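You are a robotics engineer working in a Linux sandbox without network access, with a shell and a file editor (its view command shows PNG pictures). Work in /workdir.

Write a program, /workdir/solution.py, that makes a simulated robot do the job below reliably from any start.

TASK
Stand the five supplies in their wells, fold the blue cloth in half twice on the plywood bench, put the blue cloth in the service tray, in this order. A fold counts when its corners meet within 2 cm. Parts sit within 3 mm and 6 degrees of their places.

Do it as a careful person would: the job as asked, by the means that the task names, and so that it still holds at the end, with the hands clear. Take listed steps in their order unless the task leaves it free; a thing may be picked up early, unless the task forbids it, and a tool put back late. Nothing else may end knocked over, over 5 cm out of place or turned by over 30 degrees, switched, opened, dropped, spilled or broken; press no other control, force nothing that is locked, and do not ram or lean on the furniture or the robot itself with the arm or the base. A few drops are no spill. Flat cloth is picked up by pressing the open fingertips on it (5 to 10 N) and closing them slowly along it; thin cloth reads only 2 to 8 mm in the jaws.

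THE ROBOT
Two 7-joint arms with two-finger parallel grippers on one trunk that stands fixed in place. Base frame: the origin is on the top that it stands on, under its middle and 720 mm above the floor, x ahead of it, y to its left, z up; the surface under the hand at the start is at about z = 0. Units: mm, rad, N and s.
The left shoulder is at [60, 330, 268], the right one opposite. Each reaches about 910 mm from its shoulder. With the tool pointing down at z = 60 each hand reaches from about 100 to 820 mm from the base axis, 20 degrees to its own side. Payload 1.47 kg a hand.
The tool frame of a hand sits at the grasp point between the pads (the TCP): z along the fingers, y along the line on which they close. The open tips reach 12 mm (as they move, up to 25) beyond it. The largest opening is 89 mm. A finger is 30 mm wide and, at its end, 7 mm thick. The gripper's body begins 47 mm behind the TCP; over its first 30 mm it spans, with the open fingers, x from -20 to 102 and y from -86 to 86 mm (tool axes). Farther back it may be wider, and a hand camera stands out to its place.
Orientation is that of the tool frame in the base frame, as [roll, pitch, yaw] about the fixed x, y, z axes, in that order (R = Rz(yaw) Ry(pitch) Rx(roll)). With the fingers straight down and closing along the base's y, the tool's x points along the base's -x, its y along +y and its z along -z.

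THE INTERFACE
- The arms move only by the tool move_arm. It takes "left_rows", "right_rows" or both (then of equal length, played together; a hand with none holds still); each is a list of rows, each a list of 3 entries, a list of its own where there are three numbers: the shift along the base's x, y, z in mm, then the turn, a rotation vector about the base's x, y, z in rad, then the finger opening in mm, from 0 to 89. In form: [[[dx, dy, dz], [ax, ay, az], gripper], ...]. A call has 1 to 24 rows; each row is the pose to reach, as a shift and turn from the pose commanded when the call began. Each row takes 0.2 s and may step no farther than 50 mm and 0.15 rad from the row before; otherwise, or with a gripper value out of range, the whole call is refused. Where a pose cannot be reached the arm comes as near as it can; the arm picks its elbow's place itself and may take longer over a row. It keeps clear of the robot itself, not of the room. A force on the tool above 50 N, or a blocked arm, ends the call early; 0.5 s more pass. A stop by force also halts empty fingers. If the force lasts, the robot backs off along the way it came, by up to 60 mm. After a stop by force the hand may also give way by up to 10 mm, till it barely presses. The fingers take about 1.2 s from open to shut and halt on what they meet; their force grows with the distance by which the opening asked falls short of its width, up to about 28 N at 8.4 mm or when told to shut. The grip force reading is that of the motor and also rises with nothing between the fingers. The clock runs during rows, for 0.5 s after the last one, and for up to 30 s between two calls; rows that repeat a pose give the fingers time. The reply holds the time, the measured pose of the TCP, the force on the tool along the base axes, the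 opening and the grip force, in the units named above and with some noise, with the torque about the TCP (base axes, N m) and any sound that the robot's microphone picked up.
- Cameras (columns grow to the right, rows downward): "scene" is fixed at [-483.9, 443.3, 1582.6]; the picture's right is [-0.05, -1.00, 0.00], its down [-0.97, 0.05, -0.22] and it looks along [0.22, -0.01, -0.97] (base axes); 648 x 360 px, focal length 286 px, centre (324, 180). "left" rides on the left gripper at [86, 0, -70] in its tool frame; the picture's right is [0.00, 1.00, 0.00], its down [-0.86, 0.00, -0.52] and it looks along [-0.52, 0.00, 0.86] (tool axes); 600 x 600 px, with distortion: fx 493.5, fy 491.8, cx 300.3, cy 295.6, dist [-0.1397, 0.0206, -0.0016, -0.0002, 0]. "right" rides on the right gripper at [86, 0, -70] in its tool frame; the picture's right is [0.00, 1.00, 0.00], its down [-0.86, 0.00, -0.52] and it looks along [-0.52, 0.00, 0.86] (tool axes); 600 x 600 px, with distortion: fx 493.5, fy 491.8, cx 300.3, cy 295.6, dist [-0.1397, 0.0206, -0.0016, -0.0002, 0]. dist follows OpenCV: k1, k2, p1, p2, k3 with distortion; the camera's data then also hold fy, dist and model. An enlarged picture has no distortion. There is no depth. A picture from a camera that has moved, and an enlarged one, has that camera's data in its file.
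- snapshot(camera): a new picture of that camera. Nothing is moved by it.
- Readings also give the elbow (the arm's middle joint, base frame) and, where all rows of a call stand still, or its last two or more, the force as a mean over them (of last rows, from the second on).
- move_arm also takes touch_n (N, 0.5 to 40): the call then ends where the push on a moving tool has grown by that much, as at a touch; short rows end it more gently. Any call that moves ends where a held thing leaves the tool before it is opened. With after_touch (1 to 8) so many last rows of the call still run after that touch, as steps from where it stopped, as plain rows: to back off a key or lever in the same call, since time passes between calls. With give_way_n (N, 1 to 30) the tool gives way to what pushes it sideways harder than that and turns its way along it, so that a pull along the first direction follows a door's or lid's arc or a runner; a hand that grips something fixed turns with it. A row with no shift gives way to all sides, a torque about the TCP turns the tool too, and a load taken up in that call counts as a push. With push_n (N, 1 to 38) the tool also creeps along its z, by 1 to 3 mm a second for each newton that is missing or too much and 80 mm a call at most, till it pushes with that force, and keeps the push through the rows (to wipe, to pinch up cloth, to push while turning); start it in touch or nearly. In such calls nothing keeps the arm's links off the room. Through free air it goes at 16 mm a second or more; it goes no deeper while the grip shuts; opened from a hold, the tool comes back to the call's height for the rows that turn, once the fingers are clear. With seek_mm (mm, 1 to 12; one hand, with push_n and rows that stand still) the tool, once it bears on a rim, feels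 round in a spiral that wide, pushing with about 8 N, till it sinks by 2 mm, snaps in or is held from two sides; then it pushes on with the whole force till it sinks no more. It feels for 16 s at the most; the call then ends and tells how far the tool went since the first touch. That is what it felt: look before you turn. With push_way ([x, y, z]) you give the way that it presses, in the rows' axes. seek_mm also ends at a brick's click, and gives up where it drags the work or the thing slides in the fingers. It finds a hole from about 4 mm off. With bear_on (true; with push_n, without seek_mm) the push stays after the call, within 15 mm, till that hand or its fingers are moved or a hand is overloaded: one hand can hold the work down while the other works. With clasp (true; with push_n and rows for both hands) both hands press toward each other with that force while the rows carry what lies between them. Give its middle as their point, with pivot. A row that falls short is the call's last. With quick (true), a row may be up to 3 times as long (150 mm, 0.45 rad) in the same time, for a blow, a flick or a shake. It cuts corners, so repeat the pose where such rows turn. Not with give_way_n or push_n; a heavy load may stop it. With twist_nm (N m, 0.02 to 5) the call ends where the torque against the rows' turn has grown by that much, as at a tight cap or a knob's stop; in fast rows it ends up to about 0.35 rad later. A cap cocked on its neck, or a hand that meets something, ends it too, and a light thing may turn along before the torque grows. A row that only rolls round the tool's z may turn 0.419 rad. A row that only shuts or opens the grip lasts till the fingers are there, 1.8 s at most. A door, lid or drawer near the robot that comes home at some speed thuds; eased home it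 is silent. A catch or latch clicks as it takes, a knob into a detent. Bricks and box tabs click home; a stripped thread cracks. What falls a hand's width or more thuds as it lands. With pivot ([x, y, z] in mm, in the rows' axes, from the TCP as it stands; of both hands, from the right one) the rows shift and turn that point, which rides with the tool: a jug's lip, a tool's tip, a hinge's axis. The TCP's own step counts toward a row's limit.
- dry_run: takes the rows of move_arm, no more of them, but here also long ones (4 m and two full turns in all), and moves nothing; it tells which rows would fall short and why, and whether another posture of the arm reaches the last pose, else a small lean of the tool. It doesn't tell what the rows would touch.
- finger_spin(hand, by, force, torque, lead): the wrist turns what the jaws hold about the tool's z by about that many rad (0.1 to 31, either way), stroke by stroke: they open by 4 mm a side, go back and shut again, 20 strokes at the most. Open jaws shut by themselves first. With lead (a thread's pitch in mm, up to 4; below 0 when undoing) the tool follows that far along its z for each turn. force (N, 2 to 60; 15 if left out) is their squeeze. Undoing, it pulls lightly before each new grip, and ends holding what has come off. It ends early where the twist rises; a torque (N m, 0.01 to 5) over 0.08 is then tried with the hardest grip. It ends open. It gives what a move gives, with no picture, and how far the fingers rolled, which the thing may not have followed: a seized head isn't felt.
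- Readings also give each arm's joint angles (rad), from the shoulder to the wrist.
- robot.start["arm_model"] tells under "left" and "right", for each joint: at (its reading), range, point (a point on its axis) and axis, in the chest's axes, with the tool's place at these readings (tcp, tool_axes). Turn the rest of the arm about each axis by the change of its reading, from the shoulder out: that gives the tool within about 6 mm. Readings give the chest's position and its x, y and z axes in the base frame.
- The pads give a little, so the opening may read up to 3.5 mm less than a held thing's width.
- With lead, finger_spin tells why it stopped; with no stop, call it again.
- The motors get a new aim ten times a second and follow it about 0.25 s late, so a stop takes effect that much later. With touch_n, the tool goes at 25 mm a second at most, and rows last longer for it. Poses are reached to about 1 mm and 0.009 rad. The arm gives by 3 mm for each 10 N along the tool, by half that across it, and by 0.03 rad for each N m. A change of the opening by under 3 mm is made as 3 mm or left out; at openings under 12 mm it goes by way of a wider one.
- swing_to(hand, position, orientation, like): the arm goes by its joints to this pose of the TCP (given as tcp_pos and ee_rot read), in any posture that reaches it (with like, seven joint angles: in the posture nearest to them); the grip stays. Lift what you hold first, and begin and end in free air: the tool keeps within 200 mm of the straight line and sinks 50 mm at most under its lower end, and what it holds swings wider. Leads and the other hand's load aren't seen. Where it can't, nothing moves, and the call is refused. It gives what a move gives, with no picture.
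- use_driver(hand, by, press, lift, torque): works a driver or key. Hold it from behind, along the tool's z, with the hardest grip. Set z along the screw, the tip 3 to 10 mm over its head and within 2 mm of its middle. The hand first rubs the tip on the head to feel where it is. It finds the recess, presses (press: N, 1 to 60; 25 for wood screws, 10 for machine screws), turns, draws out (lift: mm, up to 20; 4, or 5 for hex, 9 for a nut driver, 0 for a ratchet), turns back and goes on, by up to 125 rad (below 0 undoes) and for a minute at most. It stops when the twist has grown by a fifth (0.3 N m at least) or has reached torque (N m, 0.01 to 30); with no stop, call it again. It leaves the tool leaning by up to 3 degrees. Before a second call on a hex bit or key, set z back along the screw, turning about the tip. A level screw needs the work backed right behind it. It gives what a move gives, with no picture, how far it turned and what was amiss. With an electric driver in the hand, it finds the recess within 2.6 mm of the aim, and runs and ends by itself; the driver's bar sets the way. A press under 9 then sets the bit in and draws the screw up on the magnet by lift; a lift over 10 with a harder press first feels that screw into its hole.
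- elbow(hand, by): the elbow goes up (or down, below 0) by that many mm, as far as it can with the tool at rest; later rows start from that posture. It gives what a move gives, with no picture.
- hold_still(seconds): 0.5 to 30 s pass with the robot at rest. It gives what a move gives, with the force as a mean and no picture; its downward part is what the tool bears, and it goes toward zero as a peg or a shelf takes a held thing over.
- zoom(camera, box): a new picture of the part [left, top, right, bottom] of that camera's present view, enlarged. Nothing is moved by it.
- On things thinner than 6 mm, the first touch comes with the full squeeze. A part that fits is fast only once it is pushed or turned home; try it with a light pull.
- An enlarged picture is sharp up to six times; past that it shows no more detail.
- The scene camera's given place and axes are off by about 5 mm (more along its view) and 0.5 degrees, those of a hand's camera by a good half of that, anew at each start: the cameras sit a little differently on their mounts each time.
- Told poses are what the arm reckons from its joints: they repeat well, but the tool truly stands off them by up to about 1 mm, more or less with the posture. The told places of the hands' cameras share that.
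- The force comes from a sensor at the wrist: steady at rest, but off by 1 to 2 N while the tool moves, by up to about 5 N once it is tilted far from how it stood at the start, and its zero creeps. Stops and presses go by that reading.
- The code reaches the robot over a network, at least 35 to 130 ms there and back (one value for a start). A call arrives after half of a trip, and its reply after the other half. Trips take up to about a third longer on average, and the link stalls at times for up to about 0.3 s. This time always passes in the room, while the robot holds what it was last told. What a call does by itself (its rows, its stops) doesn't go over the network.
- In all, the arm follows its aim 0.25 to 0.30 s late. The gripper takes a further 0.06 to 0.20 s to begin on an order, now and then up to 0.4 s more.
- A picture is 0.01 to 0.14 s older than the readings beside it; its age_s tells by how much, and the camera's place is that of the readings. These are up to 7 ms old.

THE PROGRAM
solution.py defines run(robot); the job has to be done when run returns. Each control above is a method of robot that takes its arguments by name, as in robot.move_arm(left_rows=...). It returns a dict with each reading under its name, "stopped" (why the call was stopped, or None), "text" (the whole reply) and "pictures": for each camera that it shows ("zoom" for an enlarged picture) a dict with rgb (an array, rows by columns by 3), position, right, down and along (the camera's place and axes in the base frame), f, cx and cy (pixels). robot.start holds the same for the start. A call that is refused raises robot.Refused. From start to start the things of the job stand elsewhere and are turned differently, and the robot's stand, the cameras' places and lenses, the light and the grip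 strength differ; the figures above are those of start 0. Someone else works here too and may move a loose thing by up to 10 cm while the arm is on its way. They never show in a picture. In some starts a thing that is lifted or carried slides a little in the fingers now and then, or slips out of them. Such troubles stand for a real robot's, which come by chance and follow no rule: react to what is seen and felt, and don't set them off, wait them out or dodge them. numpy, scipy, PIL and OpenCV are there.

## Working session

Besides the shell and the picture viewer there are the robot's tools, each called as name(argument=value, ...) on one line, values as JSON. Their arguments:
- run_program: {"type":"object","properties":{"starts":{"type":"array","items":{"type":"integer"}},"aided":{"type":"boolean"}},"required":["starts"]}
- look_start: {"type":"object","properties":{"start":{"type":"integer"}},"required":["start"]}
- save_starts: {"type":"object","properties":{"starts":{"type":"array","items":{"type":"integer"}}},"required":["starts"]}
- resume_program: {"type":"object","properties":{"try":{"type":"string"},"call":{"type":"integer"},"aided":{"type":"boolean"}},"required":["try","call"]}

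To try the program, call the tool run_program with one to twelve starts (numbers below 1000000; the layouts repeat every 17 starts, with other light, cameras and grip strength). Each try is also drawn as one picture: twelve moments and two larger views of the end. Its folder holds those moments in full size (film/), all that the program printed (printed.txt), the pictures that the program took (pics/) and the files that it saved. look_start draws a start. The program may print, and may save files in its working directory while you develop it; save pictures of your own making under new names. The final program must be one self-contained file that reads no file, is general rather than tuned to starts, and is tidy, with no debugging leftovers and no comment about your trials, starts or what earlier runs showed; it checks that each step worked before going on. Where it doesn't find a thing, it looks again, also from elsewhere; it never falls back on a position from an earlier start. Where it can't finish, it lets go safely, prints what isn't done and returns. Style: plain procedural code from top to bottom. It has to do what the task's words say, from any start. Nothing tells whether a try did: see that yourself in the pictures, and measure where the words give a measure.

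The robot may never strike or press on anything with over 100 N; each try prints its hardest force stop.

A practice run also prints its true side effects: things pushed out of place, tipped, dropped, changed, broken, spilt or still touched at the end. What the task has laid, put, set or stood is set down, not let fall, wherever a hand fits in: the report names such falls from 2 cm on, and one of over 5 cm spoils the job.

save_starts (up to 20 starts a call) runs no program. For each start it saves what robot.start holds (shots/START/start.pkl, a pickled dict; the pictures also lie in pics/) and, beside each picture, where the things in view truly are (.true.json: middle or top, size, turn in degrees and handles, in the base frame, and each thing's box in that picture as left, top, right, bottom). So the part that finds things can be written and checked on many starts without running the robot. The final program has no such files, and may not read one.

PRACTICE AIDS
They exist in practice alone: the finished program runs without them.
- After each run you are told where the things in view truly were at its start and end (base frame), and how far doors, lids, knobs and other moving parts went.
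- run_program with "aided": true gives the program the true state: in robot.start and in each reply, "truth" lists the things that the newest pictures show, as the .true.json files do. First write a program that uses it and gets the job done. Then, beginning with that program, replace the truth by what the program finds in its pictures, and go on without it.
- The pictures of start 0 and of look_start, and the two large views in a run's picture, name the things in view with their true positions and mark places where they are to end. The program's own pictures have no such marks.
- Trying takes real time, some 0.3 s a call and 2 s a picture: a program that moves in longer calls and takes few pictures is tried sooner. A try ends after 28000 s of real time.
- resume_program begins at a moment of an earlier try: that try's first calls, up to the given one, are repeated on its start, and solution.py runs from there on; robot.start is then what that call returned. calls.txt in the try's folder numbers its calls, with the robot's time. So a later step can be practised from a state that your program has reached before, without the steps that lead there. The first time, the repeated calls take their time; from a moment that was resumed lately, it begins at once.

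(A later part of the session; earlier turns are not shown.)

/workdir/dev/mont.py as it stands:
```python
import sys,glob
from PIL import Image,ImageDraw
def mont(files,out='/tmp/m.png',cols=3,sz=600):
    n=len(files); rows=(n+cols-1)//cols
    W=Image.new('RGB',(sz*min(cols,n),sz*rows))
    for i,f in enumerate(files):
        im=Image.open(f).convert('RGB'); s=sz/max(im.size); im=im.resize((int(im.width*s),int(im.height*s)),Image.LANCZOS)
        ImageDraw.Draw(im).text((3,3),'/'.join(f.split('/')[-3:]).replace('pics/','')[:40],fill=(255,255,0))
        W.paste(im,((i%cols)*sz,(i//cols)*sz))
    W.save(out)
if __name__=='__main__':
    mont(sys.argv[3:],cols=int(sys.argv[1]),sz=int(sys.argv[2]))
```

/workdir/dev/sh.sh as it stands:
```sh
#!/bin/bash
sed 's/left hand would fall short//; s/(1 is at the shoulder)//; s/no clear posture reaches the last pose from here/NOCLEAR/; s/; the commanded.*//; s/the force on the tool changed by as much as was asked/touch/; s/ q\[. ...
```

```bash
cd /workdir; cat src/0_debug.py src/1_motion.py
```

```text
import pickle
import numpy as np
LOG = open('log.txt', 'a', buffering=1)
np.set_printoptions(precision=1, suppress=True, linewidth=200)
def note(*a): print(*a, file=LOG)
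def log(r, hs, tag=''):
    for h in hs:
        p = pose(h)
        note(f"{r['time']:6.1f} {tag} {h[0]} {p[:3]} l{np.degrees(p[3:5]).round()} y{np.degrees(p[5]):.0f} F{S['frame'].T@r[h+'_wrist_force']} w{r[h+'_gripper_width']} q{np.round(r[h+'_joint angles'],1).tolist()}")
    std = ('time:', 'left_', 'right_', 'chest', 'left joints', 'right joints', 'stops so far')
    for l in r['text'].split('\n'):
        if not l.startswith(std): note('    >>', l)
def truth(name):
    for t in S.get('truth') or []:
        if t['name'] == name and 'centre' in t: return t
def true_corners(tag=''):
    t = truth('blue cloth')
    if not t: return None
    C = np.array(t['own_corners']) @ S['frame']
    d = [round(size(C[i] - C[j])) for i, j in ((0, 1), (1, 2), (2, 3), (3, 0), (0, 2), (1, 3))]
    note('   CLOTH', tag, round(S['reply']['time']), C.round().astype(int).tolist(), d, t['lies_open'], t['top_z']); return C
def keep(tag, **what):
    S['n'] = S.get('n', 0) + 1
    file = f"K{S['n']:02d}_{tag}"
    pickle.dump(dict(what, truth=S.get('truth'), frame=S['frame'], tray=S.get('tray')), open(file + '.pkl', 'wb'))
    return file
def keep_cloth(tag, picture, top, low, outline, marks=()):
    C = true_corners(tag)
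    name = keep(tag, picture=picture)
    im = np.ascontiguousarray(top[..., ::-1].astype(np.uint8))
    at = lambda p: tuple(int(x) for x in np.asarray(p)[:2] - low)
    if outline is not None: cv2.drawContours(im, [(outline - low).astype(np.int32)[:, None]], -1, (255, 255, 255), 1)
    for p in marks: cv2.circle(im, at(p), 7, (0, 255, 255), 1)
    for p in C if C is not None else []: cv2.circle(im, at(p), 4, (0, 0, 255), -1)
    cv2.imwrite(name + '.png', im[::-1])

def true_place(name):
    t = truth(name)
    return t and (np.array(t['centre']) @ S['frame'], t['tilt'])
def keep_marked(tag, picture, points):
    im = np.ascontiguousarray(picture['rgb'][..., ::-1])
    for q in np.nan_to_num(project(picture, points)).astype(int): cv2.circle(im, tuple(map(int, q)), 4, (0, 255, 255), 1)
    cv2.imwrite(keep(tag, picture=picture) + '.jpg', im)
import cv2
import numpy as np
from scipy.optimize import least_squares
from scipy.spatial.transform import Rotation as Rot

HANDS = ('left', 'right')
DEG = np.pi / 180
DOWN = np.diag([-1., 1., -1.])
SHOULDER_Z = 268
MAST_RADIUS = 55
CAMERA_AT = np.array([86., 0., -70.])
CAMERA_TILT = 31.15 * DEG
U, V, UP = np.array([1., 0.]), np.array([0., 1.]), np.array([0., 0., 1.])

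# What is known while the program runs: the robot, its last reply, the bench frame and so on.
S = {}


# ---------------------------------------------------------------- geometry
# All places are in the bench frame: u along the bench, v across it, z up.
# A pose is [u, v, z, lean toward u, lean toward v, yaw, finger opening].

def size(v):
    return float(np.linalg.norm(v))


def unit(v):
    return np.asarray(v, float) / max(size(v), 1e-9)


def heading(v):
    return np.arctan2(v[1], v[0])


def way(angle):
    return np.array([np.cos(angle), np.sin(angle)])


def across(v):
    return np.array([-v[1], v[0]])


def turning(a, b):
    """The shortest rotation from one direction to another."""
    normal = np.cross(a, b)
    return Rot.from_rotvec(unit(normal) * np.arctan2(size(normal), np.dot(a, b))).as_matrix()


def shoulder(hand):
    return (S['frame'].T @ [60, 330 if hand == 'left' else -330, 0])[:2]


def axes(p):
    return Rot.from_rotvec([p[4], -p[3], 0]).as_matrix() @ Rot.from_euler('z', p[5]).as_matrix() @ DOWN


def lean_and_yaw(R):
    lean = unit(R[:2, 2]) * np.arccos(np.clip(-R[2, 2], -1, 1))
    turn = Rot.from_rotvec([lean[1], -lean[0], 0]).as_matrix().T @ R @ DOWN
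    return lean, np.arctan2(turn[1, 0], turn[0, 0])


def make_pose(hand, at, yaw, lean=(0, 0), grip=None):
    """A pose whose yaw is unwound into the range of the wrist."""
    outward = heading(np.asarray(at)[:2] - shoulder(hand))
    return np.array([*at, *lean, outward + (yaw - outward) % (2 * np.pi), S['grip'][hand] if grip is None else grip])


def pose_with(hand, at, R, grip=None):
    lean, yaw = lean_and_yaw(R)
    return make_pose(hand, at, yaw, lean, grip)


def pose(hand):
    """The present pose of a hand."""
    reply, frame = S['reply'], S['frame']
    at = frame.T @ reply[hand + '_tcp_pos']
    lean, yaw = lean_and_yaw(frame.T @ Rot.from_euler('xyz', reply[hand + '_ee_rot']).as_matrix())
    q = reply[hand + '_joint angles']
    wound = heading(at[:2] - shoulder(hand)) + np.pi + (q[6] + q[4] * np.cos(q[5])) * (1 if hand == 'left' else -1)
    return np.array([*at, *lean, wound + (yaw - wound + np.pi) % (2 * np.pi) - np.pi, S['grip'][hand]])


def backed_off(p, distance):
    return np.array([*(p[:3] - axes(p)[:, 2] * distance), *p[3:]])


def shifted(p, by=(0, 0), up=0, grip=None):
    return np.array([p[0] + by[0], p[1] + by[1], p[2] + up, *p[3:6], p[6] if grip is None else grip])


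def raised(p, z):
    return shifted(p, up=max(0, z - p[2]))


def tip_length(opening):
    return np.interp(opening, [40, 50, 60, 70, 80, 89], [24.5, 22.6, 21, 18.5, 15.5, 12])


def tip_height(p):
    """The height of the lowest corner of the fingertips."""
    R = axes(p)
    return p[2] + R[2, 2] * tip_length(p[6]) - 15 * abs(R[2, 0]) - (p[6] / 2 + 5) * abs(R[2, 1])


def stretch_of(hand, p):
    """The distance from shoulder to wrist that a pose needs."""
    z = axes(p)[:, 2]
    d = p[:3] - 247 * z - [*shoulder(hand), SHOULDER_Z]
    return size(d - 76 * unit(d - z * (d @ z)))


def in_reach(hand, p):
    return stretch_of(hand, p) < 623 - 14 * size(p[3:5])


def leaning(hand, at, point, yaw, toward=None, least=0, grip=None):
    """The pose that puts a point of the tool at a place, leaning no more than its reach needs."""
    toward = unit(np.asarray(at)[:2] - shoulder(hand) if toward is None else toward)
    for angle in np.arange(least, 88, 2) * DEG:
        p = make_pose(hand, at, yaw, toward * angle, grip)
        p[:3] -= axes(p) @ point
        p[2] += max(0, 2 - tip_height(p))
        if in_reach(hand, p):
            break
    return p


def camera_pose(hand, at, target, yaw, grip=89):
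    """The pose that has the hand's camera at a place, looking at a target."""
    along = unit(np.subtract(target, at))
    down = np.array([*way(yaw), 0])
    down = unit(down - along * (down @ along))
    c, s = np.cos(CAMERA_TILT), np.sin(CAMERA_TILT)
    R = np.array([np.cross(down, along), down, along]).T @ [[0, 1, 0], [-c, 0, -s], [-s, 0, c]]
    return pose_with(hand, at - R @ CAMERA_AT, R, grip)


# ---------------------------------------------------------------- motion

def opening(hand):
    return S['reply'][hand + '_gripper_width']


def rows_to(hand, poses):
    now, frame = pose(hand), S['frame']
    return [[(frame @ (p[:3] - now[:3])).tolist(),
             (frame @ Rot.from_matrix(axes(p) @ axes(now).T).as_rotvec()).tolist(),
             float(np.clip(p[6], 0, 89))] for p in poses]


def move(paths, step=45., turn=0.135, **options):
    """Moves the hands together through their lists of poses; False if a call ended early."""
    stops = {hand: [pose(hand), *path] for hand, path in paths.items()}
    rows = {hand: [] for hand in paths}
    for i in range(min(map(len, paths.values()))):
        legs = {hand: stops[hand][i + 1] - stops[hand][i] for hand in paths}
        n = int(np.ceil(max(max(1, size(d[:3]) / step, (size(d[3:5]) + abs(d[5])) / turn) for d in legs.values())))
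        for hand, d in legs.items():
            rows[hand] += [stops[hand][i] + d * k / n for k in range(1, n + 1)]
    while any(rows.values()):
        batch = {hand: rows_to(hand, rows[hand][:24]) for hand in paths}
        n = min([len(r) for r in batch.values()] + [i for r in batch.values() for i, x in enumerate(r) if size(x[1]) > 2.4])
        reply = S['reply'] = S['robot'].move_arm(**{hand + '_rows': r[:n] for hand, r in batch.items()}, **options)
        for hand in paths:
            S['grip'][hand] = rows[hand][n - 1][6]
            del rows[hand][:n]
        log(reply, paths)  #DBG
        if reply['stopped'] or 'short by' in reply['text']:
            return False
    return True


def move_fast(paths):
    return move(paths, step=120, turn=0.38, quick=True)


def rehearse(hand, poses):
    """What the robot says of a way through poses, without moving."""
    text = S['robot'].dry_run(**{hand + '_rows': rows_to(hand, poses)})['text']
    note('   dry', poses[-1][:3], np.round(poses[-1][3:6] / DEG), text[:230].replace('\n', ' '))  #DBG
    return text


def reachable(hand, poses):
    return 'short by' not in rehearse(hand, poses)


def elbow_up_joints(hand, p):
    """Rough joint angles of the plain posture, elbow up, for a pose."""
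    side = 1 if hand == 'right' else -1
    wrist = p[:3] - 247 * axes(p)[:, 2] - [*shoulder(hand), SHOULDER_Z]
    outward, out = heading(wrist), size(wrist[:2]) - 60
    far = np.clip(np.hypot(out, wrist[2]), 120, 640)
    rise = np.arctan2(wrist[2], out) + np.arccos(np.clip((298**2 + far**2 - 351**2) / (2 * 298 * far), -1, 1))
    q2 = np.pi / 2 - rise - 0.18
    q4 = np.pi + 0.39 - np.arccos(np.clip((298**2 + 351**2 - far**2) / (2 * 298 * 351), -1, 1))
    q6 = max(0.3, q4 - q2 - p[3:5] @ way(outward))
    q1 = outward + heading(S['frame'][:2, 0])
    return [float(q) for q in (side * q1, q2, 0, q4, 0, q6, side * (np.pi - p[5] + outward))]


def swing(hand, p):
    """Takes a hand through free air by its joints; False where there is no such way."""
    frame = S['frame']
    try:
        S['reply'] = S['robot'].swing_to(hand=hand, position=(frame @ p[:3]).tolist(), like=elbow_up_joints(hand, p),
                                         orientation=Rot.from_matrix(frame @ axes(p)).as_euler('xyz').tolist())
        log(S['reply'], [hand], 'swing')  #DBG
    except S['robot'].Refused as e:
        note('swing refused', p, e)  #DBG
        return False
    return not S['reply']['stopped']


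def travel(hand, p):
    """Takes an empty hand through free air to a pose."""
    if swing(hand, p):
        return abs(p[6] - S['grip'][hand]) < 3 or move({hand: [p]})
    return move({hand: [p]})


# ---------------------------------------------------------------- cameras

def corrected(picture, error):
    """The picture with its camera shifted and turned a little, in its own axes."""
    R = np.array([picture['right'], picture['down'], picture['along']]).T
    right, down, along = (R @ Rot.from_rotvec(error[3:]).as_matrix()).T
    return dict(picture, position=picture['position'] + R @ error[:3], right=right, down=down, along=along)


def in_frame(picture, frame):
    return dict(picture, **{key: frame.T @ picture[key] for key in ('position', 'right', 'down', 'along')})


def take_picture(hand):
    reply = S['robot'].snapshot(camera=hand)
    S['truth'] = reply.get('truth')  #DBG
    return corrected(in_frame(reply['pictures'][hand], S['frame']), S['camera error'].get(hand, np.zeros(6)))


def project(picture, points):
    """The pixels at which points appear; NaN for those far outside the view."""
    d = np.asarray(points, float) - picture['position']
    depth = d @ picture['along']
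    depth = np.where(depth > 1, depth, np.nan)
    x, y = d @ picture['right'] / depth, d @ picture['down'] / depth
    k1, k2, p1, p2, k3 = picture.get('dist', np.zeros(5))
    r2 = x * x + y * y
    scale = np.where(r2 < 1.3, 1 + r2 * (k1 + r2 * (k2 + r2 * k3)), np.nan)
    return np.stack([picture['cx'] + picture['f'] * (x * scale + 2 * p1 * x * y + p2 * (r2 + 2 * x * x)),
                     picture['cy'] + picture.get('fy', picture['f']) * (y * scale + p1 * (r2 + 2 * y * y) + 2 * p2 * x * y)], -1)


def sample(image, pixels):
    """An image's values at a two-dimensional array of pixels; zero outside it."""
    pixels = np.nan_to_num(pixels, nan=-9).astype(np.float32)
    return cv2.remap(image, pixels[..., 0], pixels[..., 1], cv2.INTER_LINEAR)


def colours_at(picture, points):
    return sample(picture['rgb'].astype(np.float32), project(picture, points))


def disc(diameter):
    return cv2.getStructuringElement(cv2.MORPH_ELLIPSE, (diameter, diameter))


def top_view(picture, low, high, z):
    """The picture as a map of the plane at height z, one pixel a millimetre; rows run along v."""
    u, v = np.meshgrid(np.arange(low[0], high[0]), np.arange(low[1], high[1]))
    return colours_at(picture, np.dstack([u, v, np.full(u.shape, z)]))
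```

```bash
cd /workdir; cat src/5_see_cloth.py src/6_cloth.py
```

```text
# ---------------------------------------------------------------- seeing the cloth

SIDE = 336


def blueness_of(colours):
    return (colours[..., 2] - colours[..., 0]) / (colours[..., 2] + colours[..., 0] + 12)


def cloth_outline(top, low):
    """The outline of the largest blue patch in a top view, or None."""
    top = cv2.GaussianBlur(top, (0, 0), 0.8)
    red, green, blue = cv2.split(top)
    blueness = blueness_of(top)
    core = ((blueness > 0.18) & (green > 1.1 * red) & (blue > 25)).astype(np.uint8)
    core = cv2.morphologyEx(core, cv2.MORPH_OPEN, disc(3))
    if core.sum() < 1500:
        return None
    bench = cv2.dilate(core, disc(31)) > cv2.dilate(core, disc(15))
    limit = np.median(blueness[bench])
    near = cv2.dilate(core, disc(13)) | cv2.morphologyEx(core, cv2.MORPH_CLOSE, disc(35))
    mask = near & (blueness > (limit + np.median(blueness[core > 0])) / 2 - 0.08)
    mask = cv2.morphologyEx(mask, cv2.MORPH_OPEN, disc(3))
    contours = cv2.findContours(mask, cv2.RETR_EXTERNAL, cv2.CHAIN_APPROX_NONE)[0]
    return max(contours, key=cv2.contourArea)[:, 0] + np.asarray(low, float)


def area_of(outline):
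    return cv2.contourArea(outline.astype(np.float32))


def tips_of(outline, radius=30):
    """The outline's tips, sharpest first, each as (place, inward direction, share of a disc that is cloth)."""
    pixels = np.round(outline - outline.min(0) + radius + 1).astype(np.int32)
    mask = np.zeros(pixels.max(0)[::-1] + radius + 2, np.float32)
    cv2.drawContours(mask, [pixels[:, None]], -1, 1, -1)
    y, x = np.mgrid[-radius:radius + 1, -radius:radius + 1].astype(np.float32)
    ring = (x * x + y * y <= radius * radius).astype(np.float32)
    share, dx, dy = [cv2.filter2D(mask, -1, k)[pixels[:, 1], pixels[:, 0]] for k in (ring / ring.sum(), ring * x, ring * y)]
    tips = []
    for i in np.argsort(share):
        if share[i] < 0.45 and all(size(outline[i] - tip[0]) > 30 for tip in tips):
            tips.append((outline[i], unit([dx[i], dy[i]]), share[i]))
    return tips


def fit_edge(outline, a, b):
    """The outline's straight edge near a to b, as (point, direction, share of its length that is on the line)."""
    point, along, length = (a + b) / 2, unit(b - a), size(b - a)
    for band in (14, 7, 4):
        s, off = (outline - point) @ along, (outline - point) @ across(along)
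        chosen = (abs(s) < length / 2 - 6) & (abs(off) < band)
        if chosen.sum() < 20:
            return point, along, 0
        slope, offset = np.polyfit(s[chosen], off[chosen], 1)
        point, along = point + across(along) * offset, unit(along + across(along) * slope)
    return point, along, len(np.unique(np.floor(s[chosen] / 4))) * 4 / (length - 8)


def crossing(first, second):
    return first[0] + first[1] * np.linalg.solve(np.array([first[1], -second[1]]).T, second[0] - first[0])[0]


def corners_of(outline, along):
    """The corners of a roughly rectangular outline, anticlockwise, beginning with the side that runs along a direction."""
    box = cv2.boxPoints(cv2.minAreaRect(outline.astype(np.float32))).astype(float)
    box = np.roll(box, -np.argmax([unit(box[(k + 1) % 4] - box[k]) @ along for k in range(4)]), 0)
    edges = [fit_edge(outline, box[k], box[(k + 1) % 4]) for k in range(4)]
    return np.array([crossing(edges[k - 1], edges[k]) for k in range(4)])


def side_middles(outline):
    """The middles of the left and right edges if the cloth lies spread out, else None."""
    tips = [tip[0] for tip in tips_of(outline) if tip[2] < 0.33]
    for a, b in [(a, b) for a in tips for b in tips]:
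        back = across(unit(a - b)) * 200
        if abs(size(b - a) - SIDE) > 16 or unit(b - a)[0] < 0.9 or area_of(outline) < 0.8 * SIDE**2 or (outline.mean(0) - a) @ back < 0:
            continue
        front, left, right = fit_edge(outline, a, b), fit_edge(outline, a, a + back), fit_edge(outline, b, b + back)
        note('   edges', a, b, np.round([front[2], left[2], right[2]], 2).tolist())  #DBG
        if min(front[2], left[2], right[2]) > 0.8:
            return crossing(front, left) + left[1] * SIDE / 2, crossing(front, right) + right[1] * SIDE / 2
    return None


def see_cloth(hand, camera, target, tag='look'):
    """Looks from a place at the bench right of the tray; gives the cloth's outline or None."""
    travel(hand, camera_pose(hand, np.array(camera), [*target, 0], np.pi))
    picture = take_picture(hand)
    low = np.round([S['tray'][0] + 124, -400])
    S['view'] = top_view(picture, low, (low[0] + 640, 500), 2.), low
    outline = cloth_outline(*S['view'])
    keep_cloth(tag, picture, *S['view'], outline, [t[0] for t in tips_of(outline)] if outline is not None else [])  #DBG
    return outline


def look_at_cloth(centre, height=590, tag='look'):
    return see_cloth('right', (*centre, height), centre, tag)


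def front_edge():
    """Where the plywood ends toward the front in the last view."""
    top, low = S['view']
    warmth = -np.median(blueness_of(top[:, 180:430]), 1)
    v = low[1] + np.arange(3, len(warmth) - 3)
    return v[np.argmax((warmth[:-6] - warmth[6:]) * (v > S['tray'][1] + TRAY_HALF[1]) * (np.median(top[6:, 180:430, 0], 1) > 3))]


# ---------------------------------------------------------------- handling the cloth

def pinch_pose(hand, at, ridge, width, least=0):
    """Open fingertips on the bench at a place, set to raise a ridge along a direction, which the camera looks along."""
    toward = unit(ridge) * np.sign(ridge @ (at - shoulder(hand)))
    p = leaning(hand, (*at, 0), [0, 0, tip_length(width)], heading(ridge), toward, least, width)
    return shifted(p, toward * min(13, 60 * size(p[3:5])), -tip_height(p))


def pinch(poses, push=6, still=None):
    """Presses on the cloth and closes along it; the finger on the side `still` stays where it is."""
    move({hand: [shifted(p, up=45), shifted(p, up=8)] for hand, p in poses.items()}, step=30)
    for _ in range(3):
        rows = {}
        for hand in poses:
            p, width = pose(hand), max(opening(hand), 6)
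            widths = [width] * 3 + list(np.linspace(width, 6, 9)[1:]) + [0, 0]
            rows[hand] = [shifted(p, (still[hand] if still else np.zeros(2)) * (width - max(w, 6)) / 2 + 0.03 * k, 0, w) for k, w in enumerate(widths)]
        if move(rows, push_n=push):
            break
    for hand in poses:
        S['hold'][hand] = np.array([-np.clip(axes(pose(hand))[2, 0] * 40, -12, 12), 0, 22])
    move({hand: [shifted(pose(hand), up=14)] for hand in poses})
    note('   pinched', {h: opening(h) for h in poses})  #DBG


def holds_cloth(hand):
    return S['grip'][hand] == 0 and opening(hand) > 1.2


def held_at(hand):
    p = pose(hand)
    return p[:3] + axes(p) @ S['hold'][hand]


def carrying(hand, at, z, yaw, least=0, toward=None):
    """The pose that has the pinched cloth at a place; the right wrist stays far enough out to keep its elbow off the wall."""
    inward = shoulder(hand) - at
    if hand == 'right' and size(inward) < 410:
        toward, least = inward, np.arcsin(min((410 - size(inward)) / 270, 0.7)) / DEG
    return leaning(hand, (*at, z), S['hold'][hand], yaw, toward, least)


def move_pairs(pairs, step=38):
    return move({hand: [pair[hand] for pair in pairs] for hand in HANDS}, step=step)


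def let_go(hands, outward=np.zeros(2), width=32):
    """Opens while drawing off, so that neither finger drags the cloth."""
    rows = {}
    for hand in hands:
        steps = [(14, 6, 0), (22, 10, 0)] + [(width, width / 2 - 1 + by, up) for by, up in ((0, 3), (2, 15), (4, 40), (4, 110))]
        rows[hand] = [shifted(pose(hand), outward * by, up, w) for w, by, up in steps]
        rows[hand] = [shifted(p, up=max(0, 2 - tip_height(p))) for p in rows[hand]]
    for _ in range(2):
        if move(rows):
            break


def pinch_tip(hand, tip, depth=30, push=8):
    """Pinches the cloth near a tip, as nearly along its middle line as the reach allows."""
    place, inward, _ = tip
    at, outward = place + inward * depth, unit(place - shoulder(hand))
    for share in (0, 0.2, 0.5, 1, 3):
        ridge = unit(inward + outward * np.sign(outward @ inward) * share) * (1 if hand == 'right' else -1)
        p = pinch_pose(hand, at, ridge, 36)
        if size(p[3:5]) < 42 * DEG:
            break
    travel(hand, shifted(p, up=110))
    pinch({hand: p}, push)
    if not holds_cloth(hand):
        let_go([hand])
    return holds_cloth(hand)


def park_left():
    travel('left', make_pose('left', (200, 380, 330), np.pi, (20 * DEG, 0), 36))


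def drag_out():
    """Hangs the held cloth over the front edge and drags it onto the bench; gives its trailing corner, or None."""
    start, along = np.array([max(S['tray'][0] + 155, 490), S['edge'] + 45]), way(-80 * DEG)
    here, yaw = held_at('right')[:2], pose('right')[5]
    move({'right': [carrying('right', here, 200, yaw), carrying('right', (here + start) / 2, 430, yaw)]})
    if not holds_cloth('right'):
        return None
    move({'right': [carrying('right', start, z, np.pi) for z in (480, 250, 70)] + [carrying('right', start + along * 380, 60, np.pi)]})
    target, drawn = start + along * 110, 380
    while drawn < 580:
        outline = see_cloth('left', (*(target - U * 50), 300), target, 'trail')
        if outline is not None and outline[:, 1].max() < S['edge'] - 8:
            return min(tips_of(outline), key=lambda tip: tip[0] @ along + 100 * tip[2], default=None)
        drawn += 48
        move({'right': [carrying('right', start + along * drawn, 45, np.pi)]})
    return None


def lay_out_wide(slack):
    """Lifts the cloth with both hands and lays it down by dragging it."""
    tray_u, edge, start = S['tray'][0], S['edge'], held_at('left')[:2]
    line, yaws = held_at('right')[:2] - start, np.array([pose(hand)[5] for hand in HANDS])
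    span, middle = size(line) - slack, np.array([tray_u + 140, edge - 130])

    def pair(left, z, angle, yaws=(180 * DEG, np.pi)):
        return {'left': carrying('left', left, z, yaws[0], 14), 'right': carrying('right', left + way(angle) * span, z, yaws[1])}
    forward = span > 335 and S['variant']
    move_pairs([pair(start + (middle - start) * s, z, heading(line) * (1 - s) - 25 * DEG * s, yaws + (np.pi - yaws) * s)
                for s, z in ((0, 100), (0.33, 230), (0.66, 330), (1, 380))], 45)
    note('   span', round(size(line)), round(span), opening('left'), opening('right'))  #DBG
    if forward or not (holds_cloth('left') and holds_cloth('right')):
        end, ahead, ends = np.array([max(tray_u + 190, 510), edge - 25]), way(68 * DEG), (158 * DEG, 158 * DEG)
        move_pairs([pair(end - ahead * s, z, -22 * DEG, ends) for s, z in ((350, 310), (345, 275), (220, 205), (60, 45), (0, 8))])
        return let_go(['right'], ahead)
    over, end = np.array([tray_u + min(190, 485 - span), edge + 40]), np.array([tray_u + 210, edge - 325])
    angle, end = -np.interp(span, [310, 430], [0, 25]) * DEG, end + V * np.interp(span, [310, 430], [0, 70])
    ends = np.array([215, 145]) * DEG if S['variant'] else np.array([195, 180]) * DEG
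    move_pairs([pair(over, z, 0) for z in (380, 200, 55)], 45)
    move_pairs([pair(over + (end - over) * s, z, angle * s, ends) for s, z in ((0.5, 50), (0.85, 30), (1, 8))])
    let_go(['right'], -V)


def next_tip(outline):
    """The tip that is most likely a neighbour of the corner in the left hand."""
    hold = held_at('left')[:2]
    tips = [tip for tip in tips_of(outline) if size(tip[0] - hold) > 200 and size(tip[0] - shoulder('right')) < 850]
    ring = [tip for tip in tips if 262 < size(tip[0] - hold) < 340]
    return min(ring or tips, key=lambda tip: tip[2], default=None)


def spread_cloth():
    """Spreads the cloth flat right of the tray; gives the middles of its side edges, or None."""
    centre = S['tray'] + [365, 55]
    park_left()
    outline = look_at_cloth(centre, tag='heap')
    S['edge'] = front_edge()
    note('   edge', S['edge'])  #DBG
    for attempt in range(4):
        tips = [tip for tip in tips_of(outline) if 400 < size(tip[0] - shoulder('right')) < 760]
        corner = drag_out() if pinch_tip('right', tips[0]) else None
        if corner is not None and pinch_tip('left', corner):
            for lay in range(4):
                lay_out_wide(-15 if lay == 0 else 2)
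                outline = look_at_cloth(centre, tag='wide')
                tip = next_tip(outline)
                if side_middles(outline) or not holds_cloth('left') or tip is None or lay == 3:
                    break
                note('   pick', tip, round(size(tip[0] - held_at('left')[:2])))  #DBG
                for depth, push in ((38, 8), (38, 12), (44, 8), (34, 12)):
                    if holds_cloth('right'):
                        move({'right': [shifted(pose('right'), up=-10)]})
                        let_go(['right'])
                    if pinch_tip('right', tip, depth, push) and 1.6 < opening('right') < 3.6:
                        break
                if not holds_cloth('right'):
                    break
        let_go([hand for hand in HANDS if S['grip'][hand] == 0] or ['right'], -V)
        park_left()
        outline = look_at_cloth(centre, tag='spread')
        middles = side_middles(outline)
        if middles:
            return middles
    return None
```

```bash
cd /workdir; cat src/7_fold.py dev/exp_f1.py dev/begin.py dev/show.sh
```

```text
# ---------------------------------------------------------------- folding the cloth

SCOOP_DEPTH = 40
OVERSHOOT = 7


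def holding(hand, at, z, yaw, lean):
    """The pose that has the held cloth at a place; on top of a given lean it leans outward as far as its reach needs."""
    outward = unit(at - shoulder(hand))
    for angle in np.arange(70) * DEG:
        p = make_pose(hand, (*at, z), yaw, lean + outward * angle)
        p[:3] -= axes(p) @ S['hold'][hand]
        p[2] += max(0, 2 - tip_height(p))
        if in_reach(hand, p):
            break
    return p


def about_finger(p, side, width, roll=0.):
    """The pose with another opening, and rolled toward the other finger, that keeps the fingertip on one side where it is."""
    sign = np.sign(axes(p)[:2, 1] @ side)
    tip = p[:3] + axes(p) @ [0, sign * p[6] / 2, tip_length(p[6])]
    R = Rot.from_rotvec(axes(p)[:, 0] * -sign * roll).as_matrix() @ axes(p)
    lean, yaw = lean_and_yaw(R)
    at = tip - R @ [0, sign * max(width, 5) / 2, tip_length(width)]
    return np.array([*at, *lean, p[5] + (yaw - p[5] + np.pi) % (2 * np.pi) - np.pi, width])


def scoop_pose(hand, at, along, least, width):
    """Open fingers across an edge, leaning along it, with their lowest corners on the bench at a place."""
    for lean in np.arange(least, 46, 2) * DEG:
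        p = make_pose(hand, (*at, 0), heading(-along), along * lean, width)
        p[:3] -= axes(p) @ [-np.clip(60 * lean, -13, 13), 0, tip_length(width)]
        p[2] -= tip_height(p)
        if in_reach(hand, p):
            break
    return p


def press_down(poses, push):
    """Sets the fingertips down and waits till they press."""
    move({hand: [shifted(p, up=45), shifted(p, up=7)] for hand, p in poses.items()}, step=30)
    move({hand: [shifted(pose(hand), 0.03 * k * U) for k in range(9)] for hand in poses}, push_n=push)


def lies_bare(hand, at, inward):
    """Whether the hand's camera sees no cloth on the bench just inside a place on the former edge."""
    s, d = np.meshgrid(np.arange(-8, 9), np.arange(9, 21))
    points = at + s[..., None] * across(inward) + d[..., None] * inward
    picture = take_picture(hand)
    share = np.mean(blueness_of(colours_at(picture, np.dstack([points, np.ones(s.shape)]))) > 0.1)
    note('   note bare', hand, round(share, 2), opening(hand)); true_corners('bare')  #DBG
    keep_marked('bare_' + hand, picture, np.dstack([points, np.ones(s.shape)])[[0, 0, -1, -1], [0, -1, -1, 0]])  #DBG
    return share < 0.5


def open_out(inward):
    """Lets go of a held edge: the outer fingers move off it, then the hands rise."""
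    hands = [hand for hand in HANDS if S['grip'][hand] == 0]
    if hands:
        move({hand: [about_finger(pose(hand), inward, width) for width in (12, 20, 28, 38, 38)] for hand in hands})
    move({hand: [shifted(pose(hand), up=z) for z in (10, 45)] + [backed_off(shifted(pose(hand), up=45), 50)] for hand in HANDS})


def take_edge(a, b, margins, leans, attempt):
    """Scoops up all layers of the cloth's front edge, which runs from corner a to corner b."""
    along = unit(b - a)
    inward = -across(along)
    places = {'left': a + along * margins[0], 'right': b - along * margins[1]}
    depth, outside, roll = ((SCOOP_DEPTH, 5, 3), (SCOOP_DEPTH + 9, -9, 0), (SCOOP_DEPTH + 5, 4, 4))[attempt % 3]
    width = depth + outside
    poses = {hand: scoop_pose(hand, places[hand] + inward * (depth - width / 2), along, least, width) for hand, least in zip(HANDS, leans)}
    for hand in ('right', 'left'):
        travel(hand, backed_off(shifted(poses[hand], up=60), 60))
    press_down({hand: about_finger(p, inward, width, roll * DEG) for hand, p in poses.items()}, 7)
    widths = [width, *np.linspace(width, 6, 10), 0, 0]
    move({hand: [about_finger(pose(hand), inward, w) for w in widths] for hand in HANDS}, push_n=7)
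    basis = np.array([along, inward])
    for hand in HANDS:
        S['hold'][hand] = np.array([-np.clip(axes(pose(hand))[2, 0] * 40, -12, 12), 0, 22])
    S['edge grips'] = {hand: (basis @ (held_at(hand)[:2] - (a + b) / 2), min(least * DEG, poses[hand][3:5] @ along))
                       for hand, least in zip(HANDS, leans)}
    move({hand: [shifted(pose(hand), inward * by, up) for by, up in ((0, 14), (6, 30))] for hand in HANDS})
    if all([holds_cloth(hand) and lies_bare(hand, places[hand], inward) for hand in HANDS]):
        return True
    carry_edge([((a + b) / 2, 6)], heading(along))
    open_out(inward)
    return False


def carry_edge(stops, angle=0., step=40):
    """Takes the held edge through stops (place of its middle, height); False if a hand has lost it."""
    along = way(angle)
    basis = np.array([along, -across(along)])
    move({hand: [holding(hand, middle + offset @ basis, z, angle + np.pi, along * lean) for middle, z in stops]
          for hand, (offset, lean) in S['edge grips'].items()}, step=step)
    return holds_cloth('left') and holds_cloth('right')


def corner_ahead(hand):
    """The corner of the cloth that lies ahead of a hand, on its side, or None."""
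    side = U * (1 if hand == 'right' else -1)
    low = np.round(held_at(hand)[:2] + [-130, 24])
    picture = take_picture(hand)
    top = top_view(picture, low, low + [260, 160], 1.)
    outline = cloth_outline(top, low)
    if outline is None:
        return None
    tip = outline[np.argmax(outline @ (side + V))]
    front, flank = fit_edge(outline, tip, tip - side * 80), fit_edge(outline, tip, tip - V * 45)
    corner = crossing(front, flank) if min(front[2], flank[2]) > 0.5 and abs(front[1] @ flank[1]) < 0.4 else tip
    note('   note ahead', hand, tip, corner, round(front[2], 2), round(flank[2], 2)); true_corners('ahead')  #DBG
    keep_marked('ahead_' + hand, picture, [[*tip, 1], [*corner, 1]])  #DBG
    return corner


def fold_over(middle, length):
    """Hangs the held cloth over the bench's front edge, drags it back onto the bench and lays the held edge on the far one."""
    origin = np.array([S['tray'][0] + 155 + length / 2, S['edge'] + SCOOP_DEPTH])
    if not (carry_edge([(middle - V * 70, 220), (origin - V * 100, 340)])
            and carry_edge([(origin + V * 32, 340)])
            and carry_edge([(origin + V * v, z) for v, z in ((32, 55), (-210, 55), (-290, 110))])
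            and carry_edge([(origin + V * v, z) for v, z in ((-240, 110), (-165, 95))], step=30)):
        return False
    a, b = [corner_ahead(hand) for hand in HANDS]
    if a is None or b is None or abs(size(b - a) - length) > 40:
        return False
    ahead = across(unit(b - a))
    goal = (a + b) / 2 + ahead * OVERSHOOT
    done = carry_edge([(goal - ahead * back, z) for back, z in ((34, 70), (8, 35), (0, 7))], heading(b - a), 25)
    take_picture('scene'); true_corners('placed')  #DBG
    open_out(-ahead)
    return done


def slide(middle, along, goal, turn):
    """Presses on the folded cloth with open fingers, set along a direction, and slides and turns it on the bench."""
    p = make_pose('right', (*middle, 14), heading(along) - 90 * DEG, (0, 0), 89)
    travel('right', shifted(p, up=90))
    press_down({'right': p}, 4)
    z = pose('right')[2]
    move({'right': [np.array([*(middle + (goal - middle) * [s * s, s]), z, 0, 0, p[5] + turn * s, 89]) for s in np.linspace(0, 1, 25)[1:]]}, push_n=4)
    move({'right': [shifted(pose('right'), up=60)]})


def lay_in_tray(middle):
    """Lifts the held square and lays it into the compartment, its fold first."""
    goal = compartment() + V * 84
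    if not carry_edge([(middle - V * 30, 120), (middle - V * 50, 185), (goal - V * 140, 185)]):
        return False
    done = carry_edge([(goal - V * back, z) for back, z in ((135, 145), (100, 118), (20, 40), (0, FLOOR_Z + 9))], step=25)
    take_picture('scene'); true_corners('laid')  #DBG
    open_out(-V)
    return done


def front_corners(centre, height, tag):
    park_left()
    corners = corners_of(look_at_cloth(centre, height, tag), -U)
    note('   note corners', corners.round().tolist())
    return corners


def fold_all(corners):
    b, a = corners[:2]
    if not (take_edge(a, b, (42, 42), (8, 0), 0) and fold_over((a + b) / 2, SIDE)): return
    corners = front_corners(np.array([S['tray'][0] + 323, S['edge'] - 150]), 420, 'strip')
    along = unit(corners[0] - corners[1]); goal = np.array([S['tray'][0] + 240, S['edge'] - 225])
    slide(corners.mean(0), along, goal, -90 * DEG - heading(along))
    for attempt in range(3):
        b, a = front_corners(goal + V * 40, 420, 'turned')[:2]
        if take_edge(a, b, (12, 38), (32, -12), attempt): break
    else: return
    if not fold_over((a + b) / 2, SIDE / 2): return
    for attempt in range(3):
        b, a = front_corners(np.array([S['tray'][0] + 240, S['edge'] - 150]), 330, 'square')[:2]
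        if take_edge(a, b, (12, 38), (32, -12), attempt): break
    else: return
    lay_in_tray((a + b) / 2)
    park_left()
    travel('right', camera_pose('right', np.array([*(compartment() + [110, 80]), 340]), [*compartment(), 0], np.pi))
    keep_marked('tray', take_picture('right'), [[0, 0, 0]]); true_corners('tray')


def run(robot):
    begin(robot)
    S['edge'] = S['tray'][1] + 248
    fold_all(front_corners(S['tray'] + [365, 55], 590, 'flat'))


class Late(Exception): pass
def begin(robot, cap=1e9):
    S.update({'camera error': {}}, robot=robot, reply=robot.start, truth=robot.start.get('truth'), frame=Rot.from_euler('z', -45 * DEG).as_matrix(), hold={},
             grip={h: (89. if robot.start[h + '_gripper_width'] > 85 else 0. if robot.start[h + '_gripper_width'] < 10 else robot.start[h + '_gripper_width']) for h in HANDS})
    take_picture('scene')
    top = [t for t in S['truth'] + (robot.start.get('truth') or []) if t['name'] == 'service tray' and 'top' in t]
    S['tray'] = (np.array(top[0]['top']) @ S['frame'])[:2] - [0, 34] if top else (np.array(truth('service tray')['centre']) @ S['frame'])[:2]
    S['row'] = np.array([S['tray'][0] + 2, S['tray'][1] - 122, 0])
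    S['cap'] = cap
_take = take_picture
def take_picture(hand):
    if S['reply']['time'] > S.get('cap', 1e9): raise Late()
    return _take(hand)
def true_calibration(hand='right'):
    """camera error from the true boxes is not known: use the wells, as the real program does"""
    travel('left', make_pose('left', (100, 330, 330), np.pi))
    calibrate('right', [(200, 260, 450, 250), (120, 100, 280, 350), (200, 200, 280, 180), (50, 110, 280, 110)])
#!/bin/bash
# show.sh cols size pattern : log digest and the kept pictures of the newest run
cd /workdir; r=${RUN:-$(ls runs | tail -1)}; grep -E "CLOTH|pinched|>>|   at|   note|rror" runs/$r/log.txt runs/$r/printed.txt -h | grep -v -E "${SKIP:-CLOTH bare}" | dev/sh.sh 125
python3 dev/mont.py ${1:-6} ${2:-260} $(ls runs/$r/K*.{jpg,png} 2>/dev/null | sort | grep -E "${3:-.}")
```

```bash
cd /workdir; ls runs | tail -3; cat dev/sh.sh; cat runs/059*/log.txt | cut -c1-230; ls runs/059*/
```

```text
057_start0
058_start0
059_start0
#!/bin/bash
sed 's/left hand would fall short//; s/(1 is at the shoulder)//; s/no clear posture reaches the last pose from here/NOCLEAR/; s/; the commanded.*//; s/the force on the tool changed by as much as was asked/touch/; s/ q\[.*//; s/out of reach, approached as far as the arm can//; s/np.float64//g; s/array//g' | cut -c1-${1:-140}
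 130.5 swing l [199.5 379.6 330.1] l[20. -0.] y180 F[-0.3 -0.1 -0.3] w36.1 q[-0.4, -0.7, 0.7, 2.3, 0.6, 1.2, -0.8]
 131.4 swing r [697.8 174.4 485. ] l[31. -0.] y180 F[-0.1 -0.5  0. ] w88.5 q[0.5, 0.0, -0.4, 1.4, -0.4, 1.3, 0.9]
   CLOTH flat 131 [[890, 332, 3], [553, 334, 2], [564, 8, 1], [880, 7, 6]] [337, 326, 316, 325, 460, 462] 0.95 13.0
   note corners [[889.0, 336.0], [555.0, 332.0], [559.0, 6.0], [877.0, 6.0]]
 133.6 swing r [819.7 317.4 140.1] l[28.  0.] y181 F[ 0.2 -0.1  0.2] w88.5 q[0.3, 0.9, -0.4, 1.2, -0.1, 0.8, 0.9]
 134.9  r [818.8 317.3 141.5] l[28.  0.] y181 F[ 0.4 -0.8  0.7] w45.2 q[0.3, 0.9, -0.4, 1.2, -0.1, 0.8, 0.9]
 137.5 swing l [572.8 314.7 140.9] l[26.  0.] y181 F[-0.1 -0.1 -0.6] w36.1 q[0.7, 0.8, 0.0, 1.2, -0.0, 0.6, -0.0]
 138.9  l [572.3 314.5 142.2] l[26.  0.] y181 F[-0.1 -0.1 -0.4] w45.2 q[0.7, 0.8, 0.0, 1.3, 0.0, 0.6, -0.0]
 140.7  l [599.6 316.1  34.2] l[26. -3.] y180 F[-0.1 -0.  -0.3] w45.2 q[0.7, 1.1, 0.1, 1.0, 0.0, 0.5, -0.1]
 140.7  r [848.7 318.6  34.1] l[28. -3.] y179 F[ 0.  -0.7  0.3] w45.2 q[0.2, 1.2, -0.4, 1.0, -0.1, 0.7, 1.0]
 143.2  l [605.8 317.3  28. ] l[26. -2.] y180 F[-2.9  0.5  5.7] w45.6 q[0.7, 1.2, 0.1, 1.0, 0.0, 0.6, -0.1]
 143.2  r [853.8 321.5  28.5] l[28. -2.] y180 F[-3.  -0.2  5.9] w46.0 q[0.2, 1.2, -0.4, 0.9, -0.1, 0.7, 1.0]
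 151.2  l [609.  297.   29.4] l[27. -3.] y180 F[-0.3  1.1  7.5] w6.1 q[0.7, 1.2, 0.1, 0.9, 0.0, 0.6, -0.1]
 151.2  r [855.7 300.   29.9] l[28. -2.] y180 F[-1.3 -1.2  7.3] w1.9 q[0.2, 1.1, -0.4, 1.1, -0.1, 0.7, 0.9]
 152.6  l [606.6 289.9  49.9] l[26. -3.] y180 F[-0.1 -0.1 -0.4] w0.0 q[0.7, 1.1, 0.1, 1.0, 0.0, 0.6, -0.1]
 152.6  r [854.  292.2  53.3] l[28. -3.] y180 F[ 0.1 -0.4  0.4] w1.9 q[0.2, 1.1, -0.4, 1.1, -0.1, 0.7, 0.9]
    >> stopped in row 2 (left hand): the held thing left the tool; the commanded pose is now the measured one
   note bare right 0.0 1.9
   CLOTH bare 153 [[886, 301, 34], [563, 322, 7], [561, 9, 1], [880, 6, 5]] [325, 313, 320, 296, 438, 448] 0.9 34.0
 153.9  l [607.8 295.9  31.7] l[29.  1.] y181 F[ 0.2 -0.1 -0.1] w0.0 q[0.8, 1.1, 0.0, 1.0, -0.0, 0.4, -0.0]
 153.9  r [862.2 295.1  29.9] l[13. 11.] y181 F[-0.3 -0.4  1.8] w1.5 q[-0.0, 1.1, -0.1, 1.0, 0.1, 0.7, 0.6]
 155.6  l [607.9 314.7  31.3] l[29.  0.] y181 F[-0.1 -0.3 -0.3] w37.6 q[0.7, 1.1, 0.0, 1.0, -0.0, 0.5, -0.0]
 155.6  r [861.5 313.4  33.2] l[13. 11.] y181 F[-0.3 -1.1  0.3] w37.6 q[-0.0, 1.2, -0.1, 0.9, 0.1, 0.8, 0.7]
 157.8  l [583.  314.5 119.8] l[29.  1.] y181 F[-0.2 -0.1 -0.6] w37.6 q[0.7, 0.9, 0.0, 1.3, -0.0, 0.5, -0.0]
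 157.8  r [850.2 303.4 124.9] l[13. 11.] y181 F[ 0.3 -0.7  0.3] w37.6 q[-0.0, 0.9, -0.1, 1.0, 0.1, 0.9, 0.7]
K01_flat.pkl
K01_flat.png
K02_bare_right.jpg
K02_bare_right.pkl
calls.txt
film
film.png
log.txt
pics
printed.txt
solution.py
```

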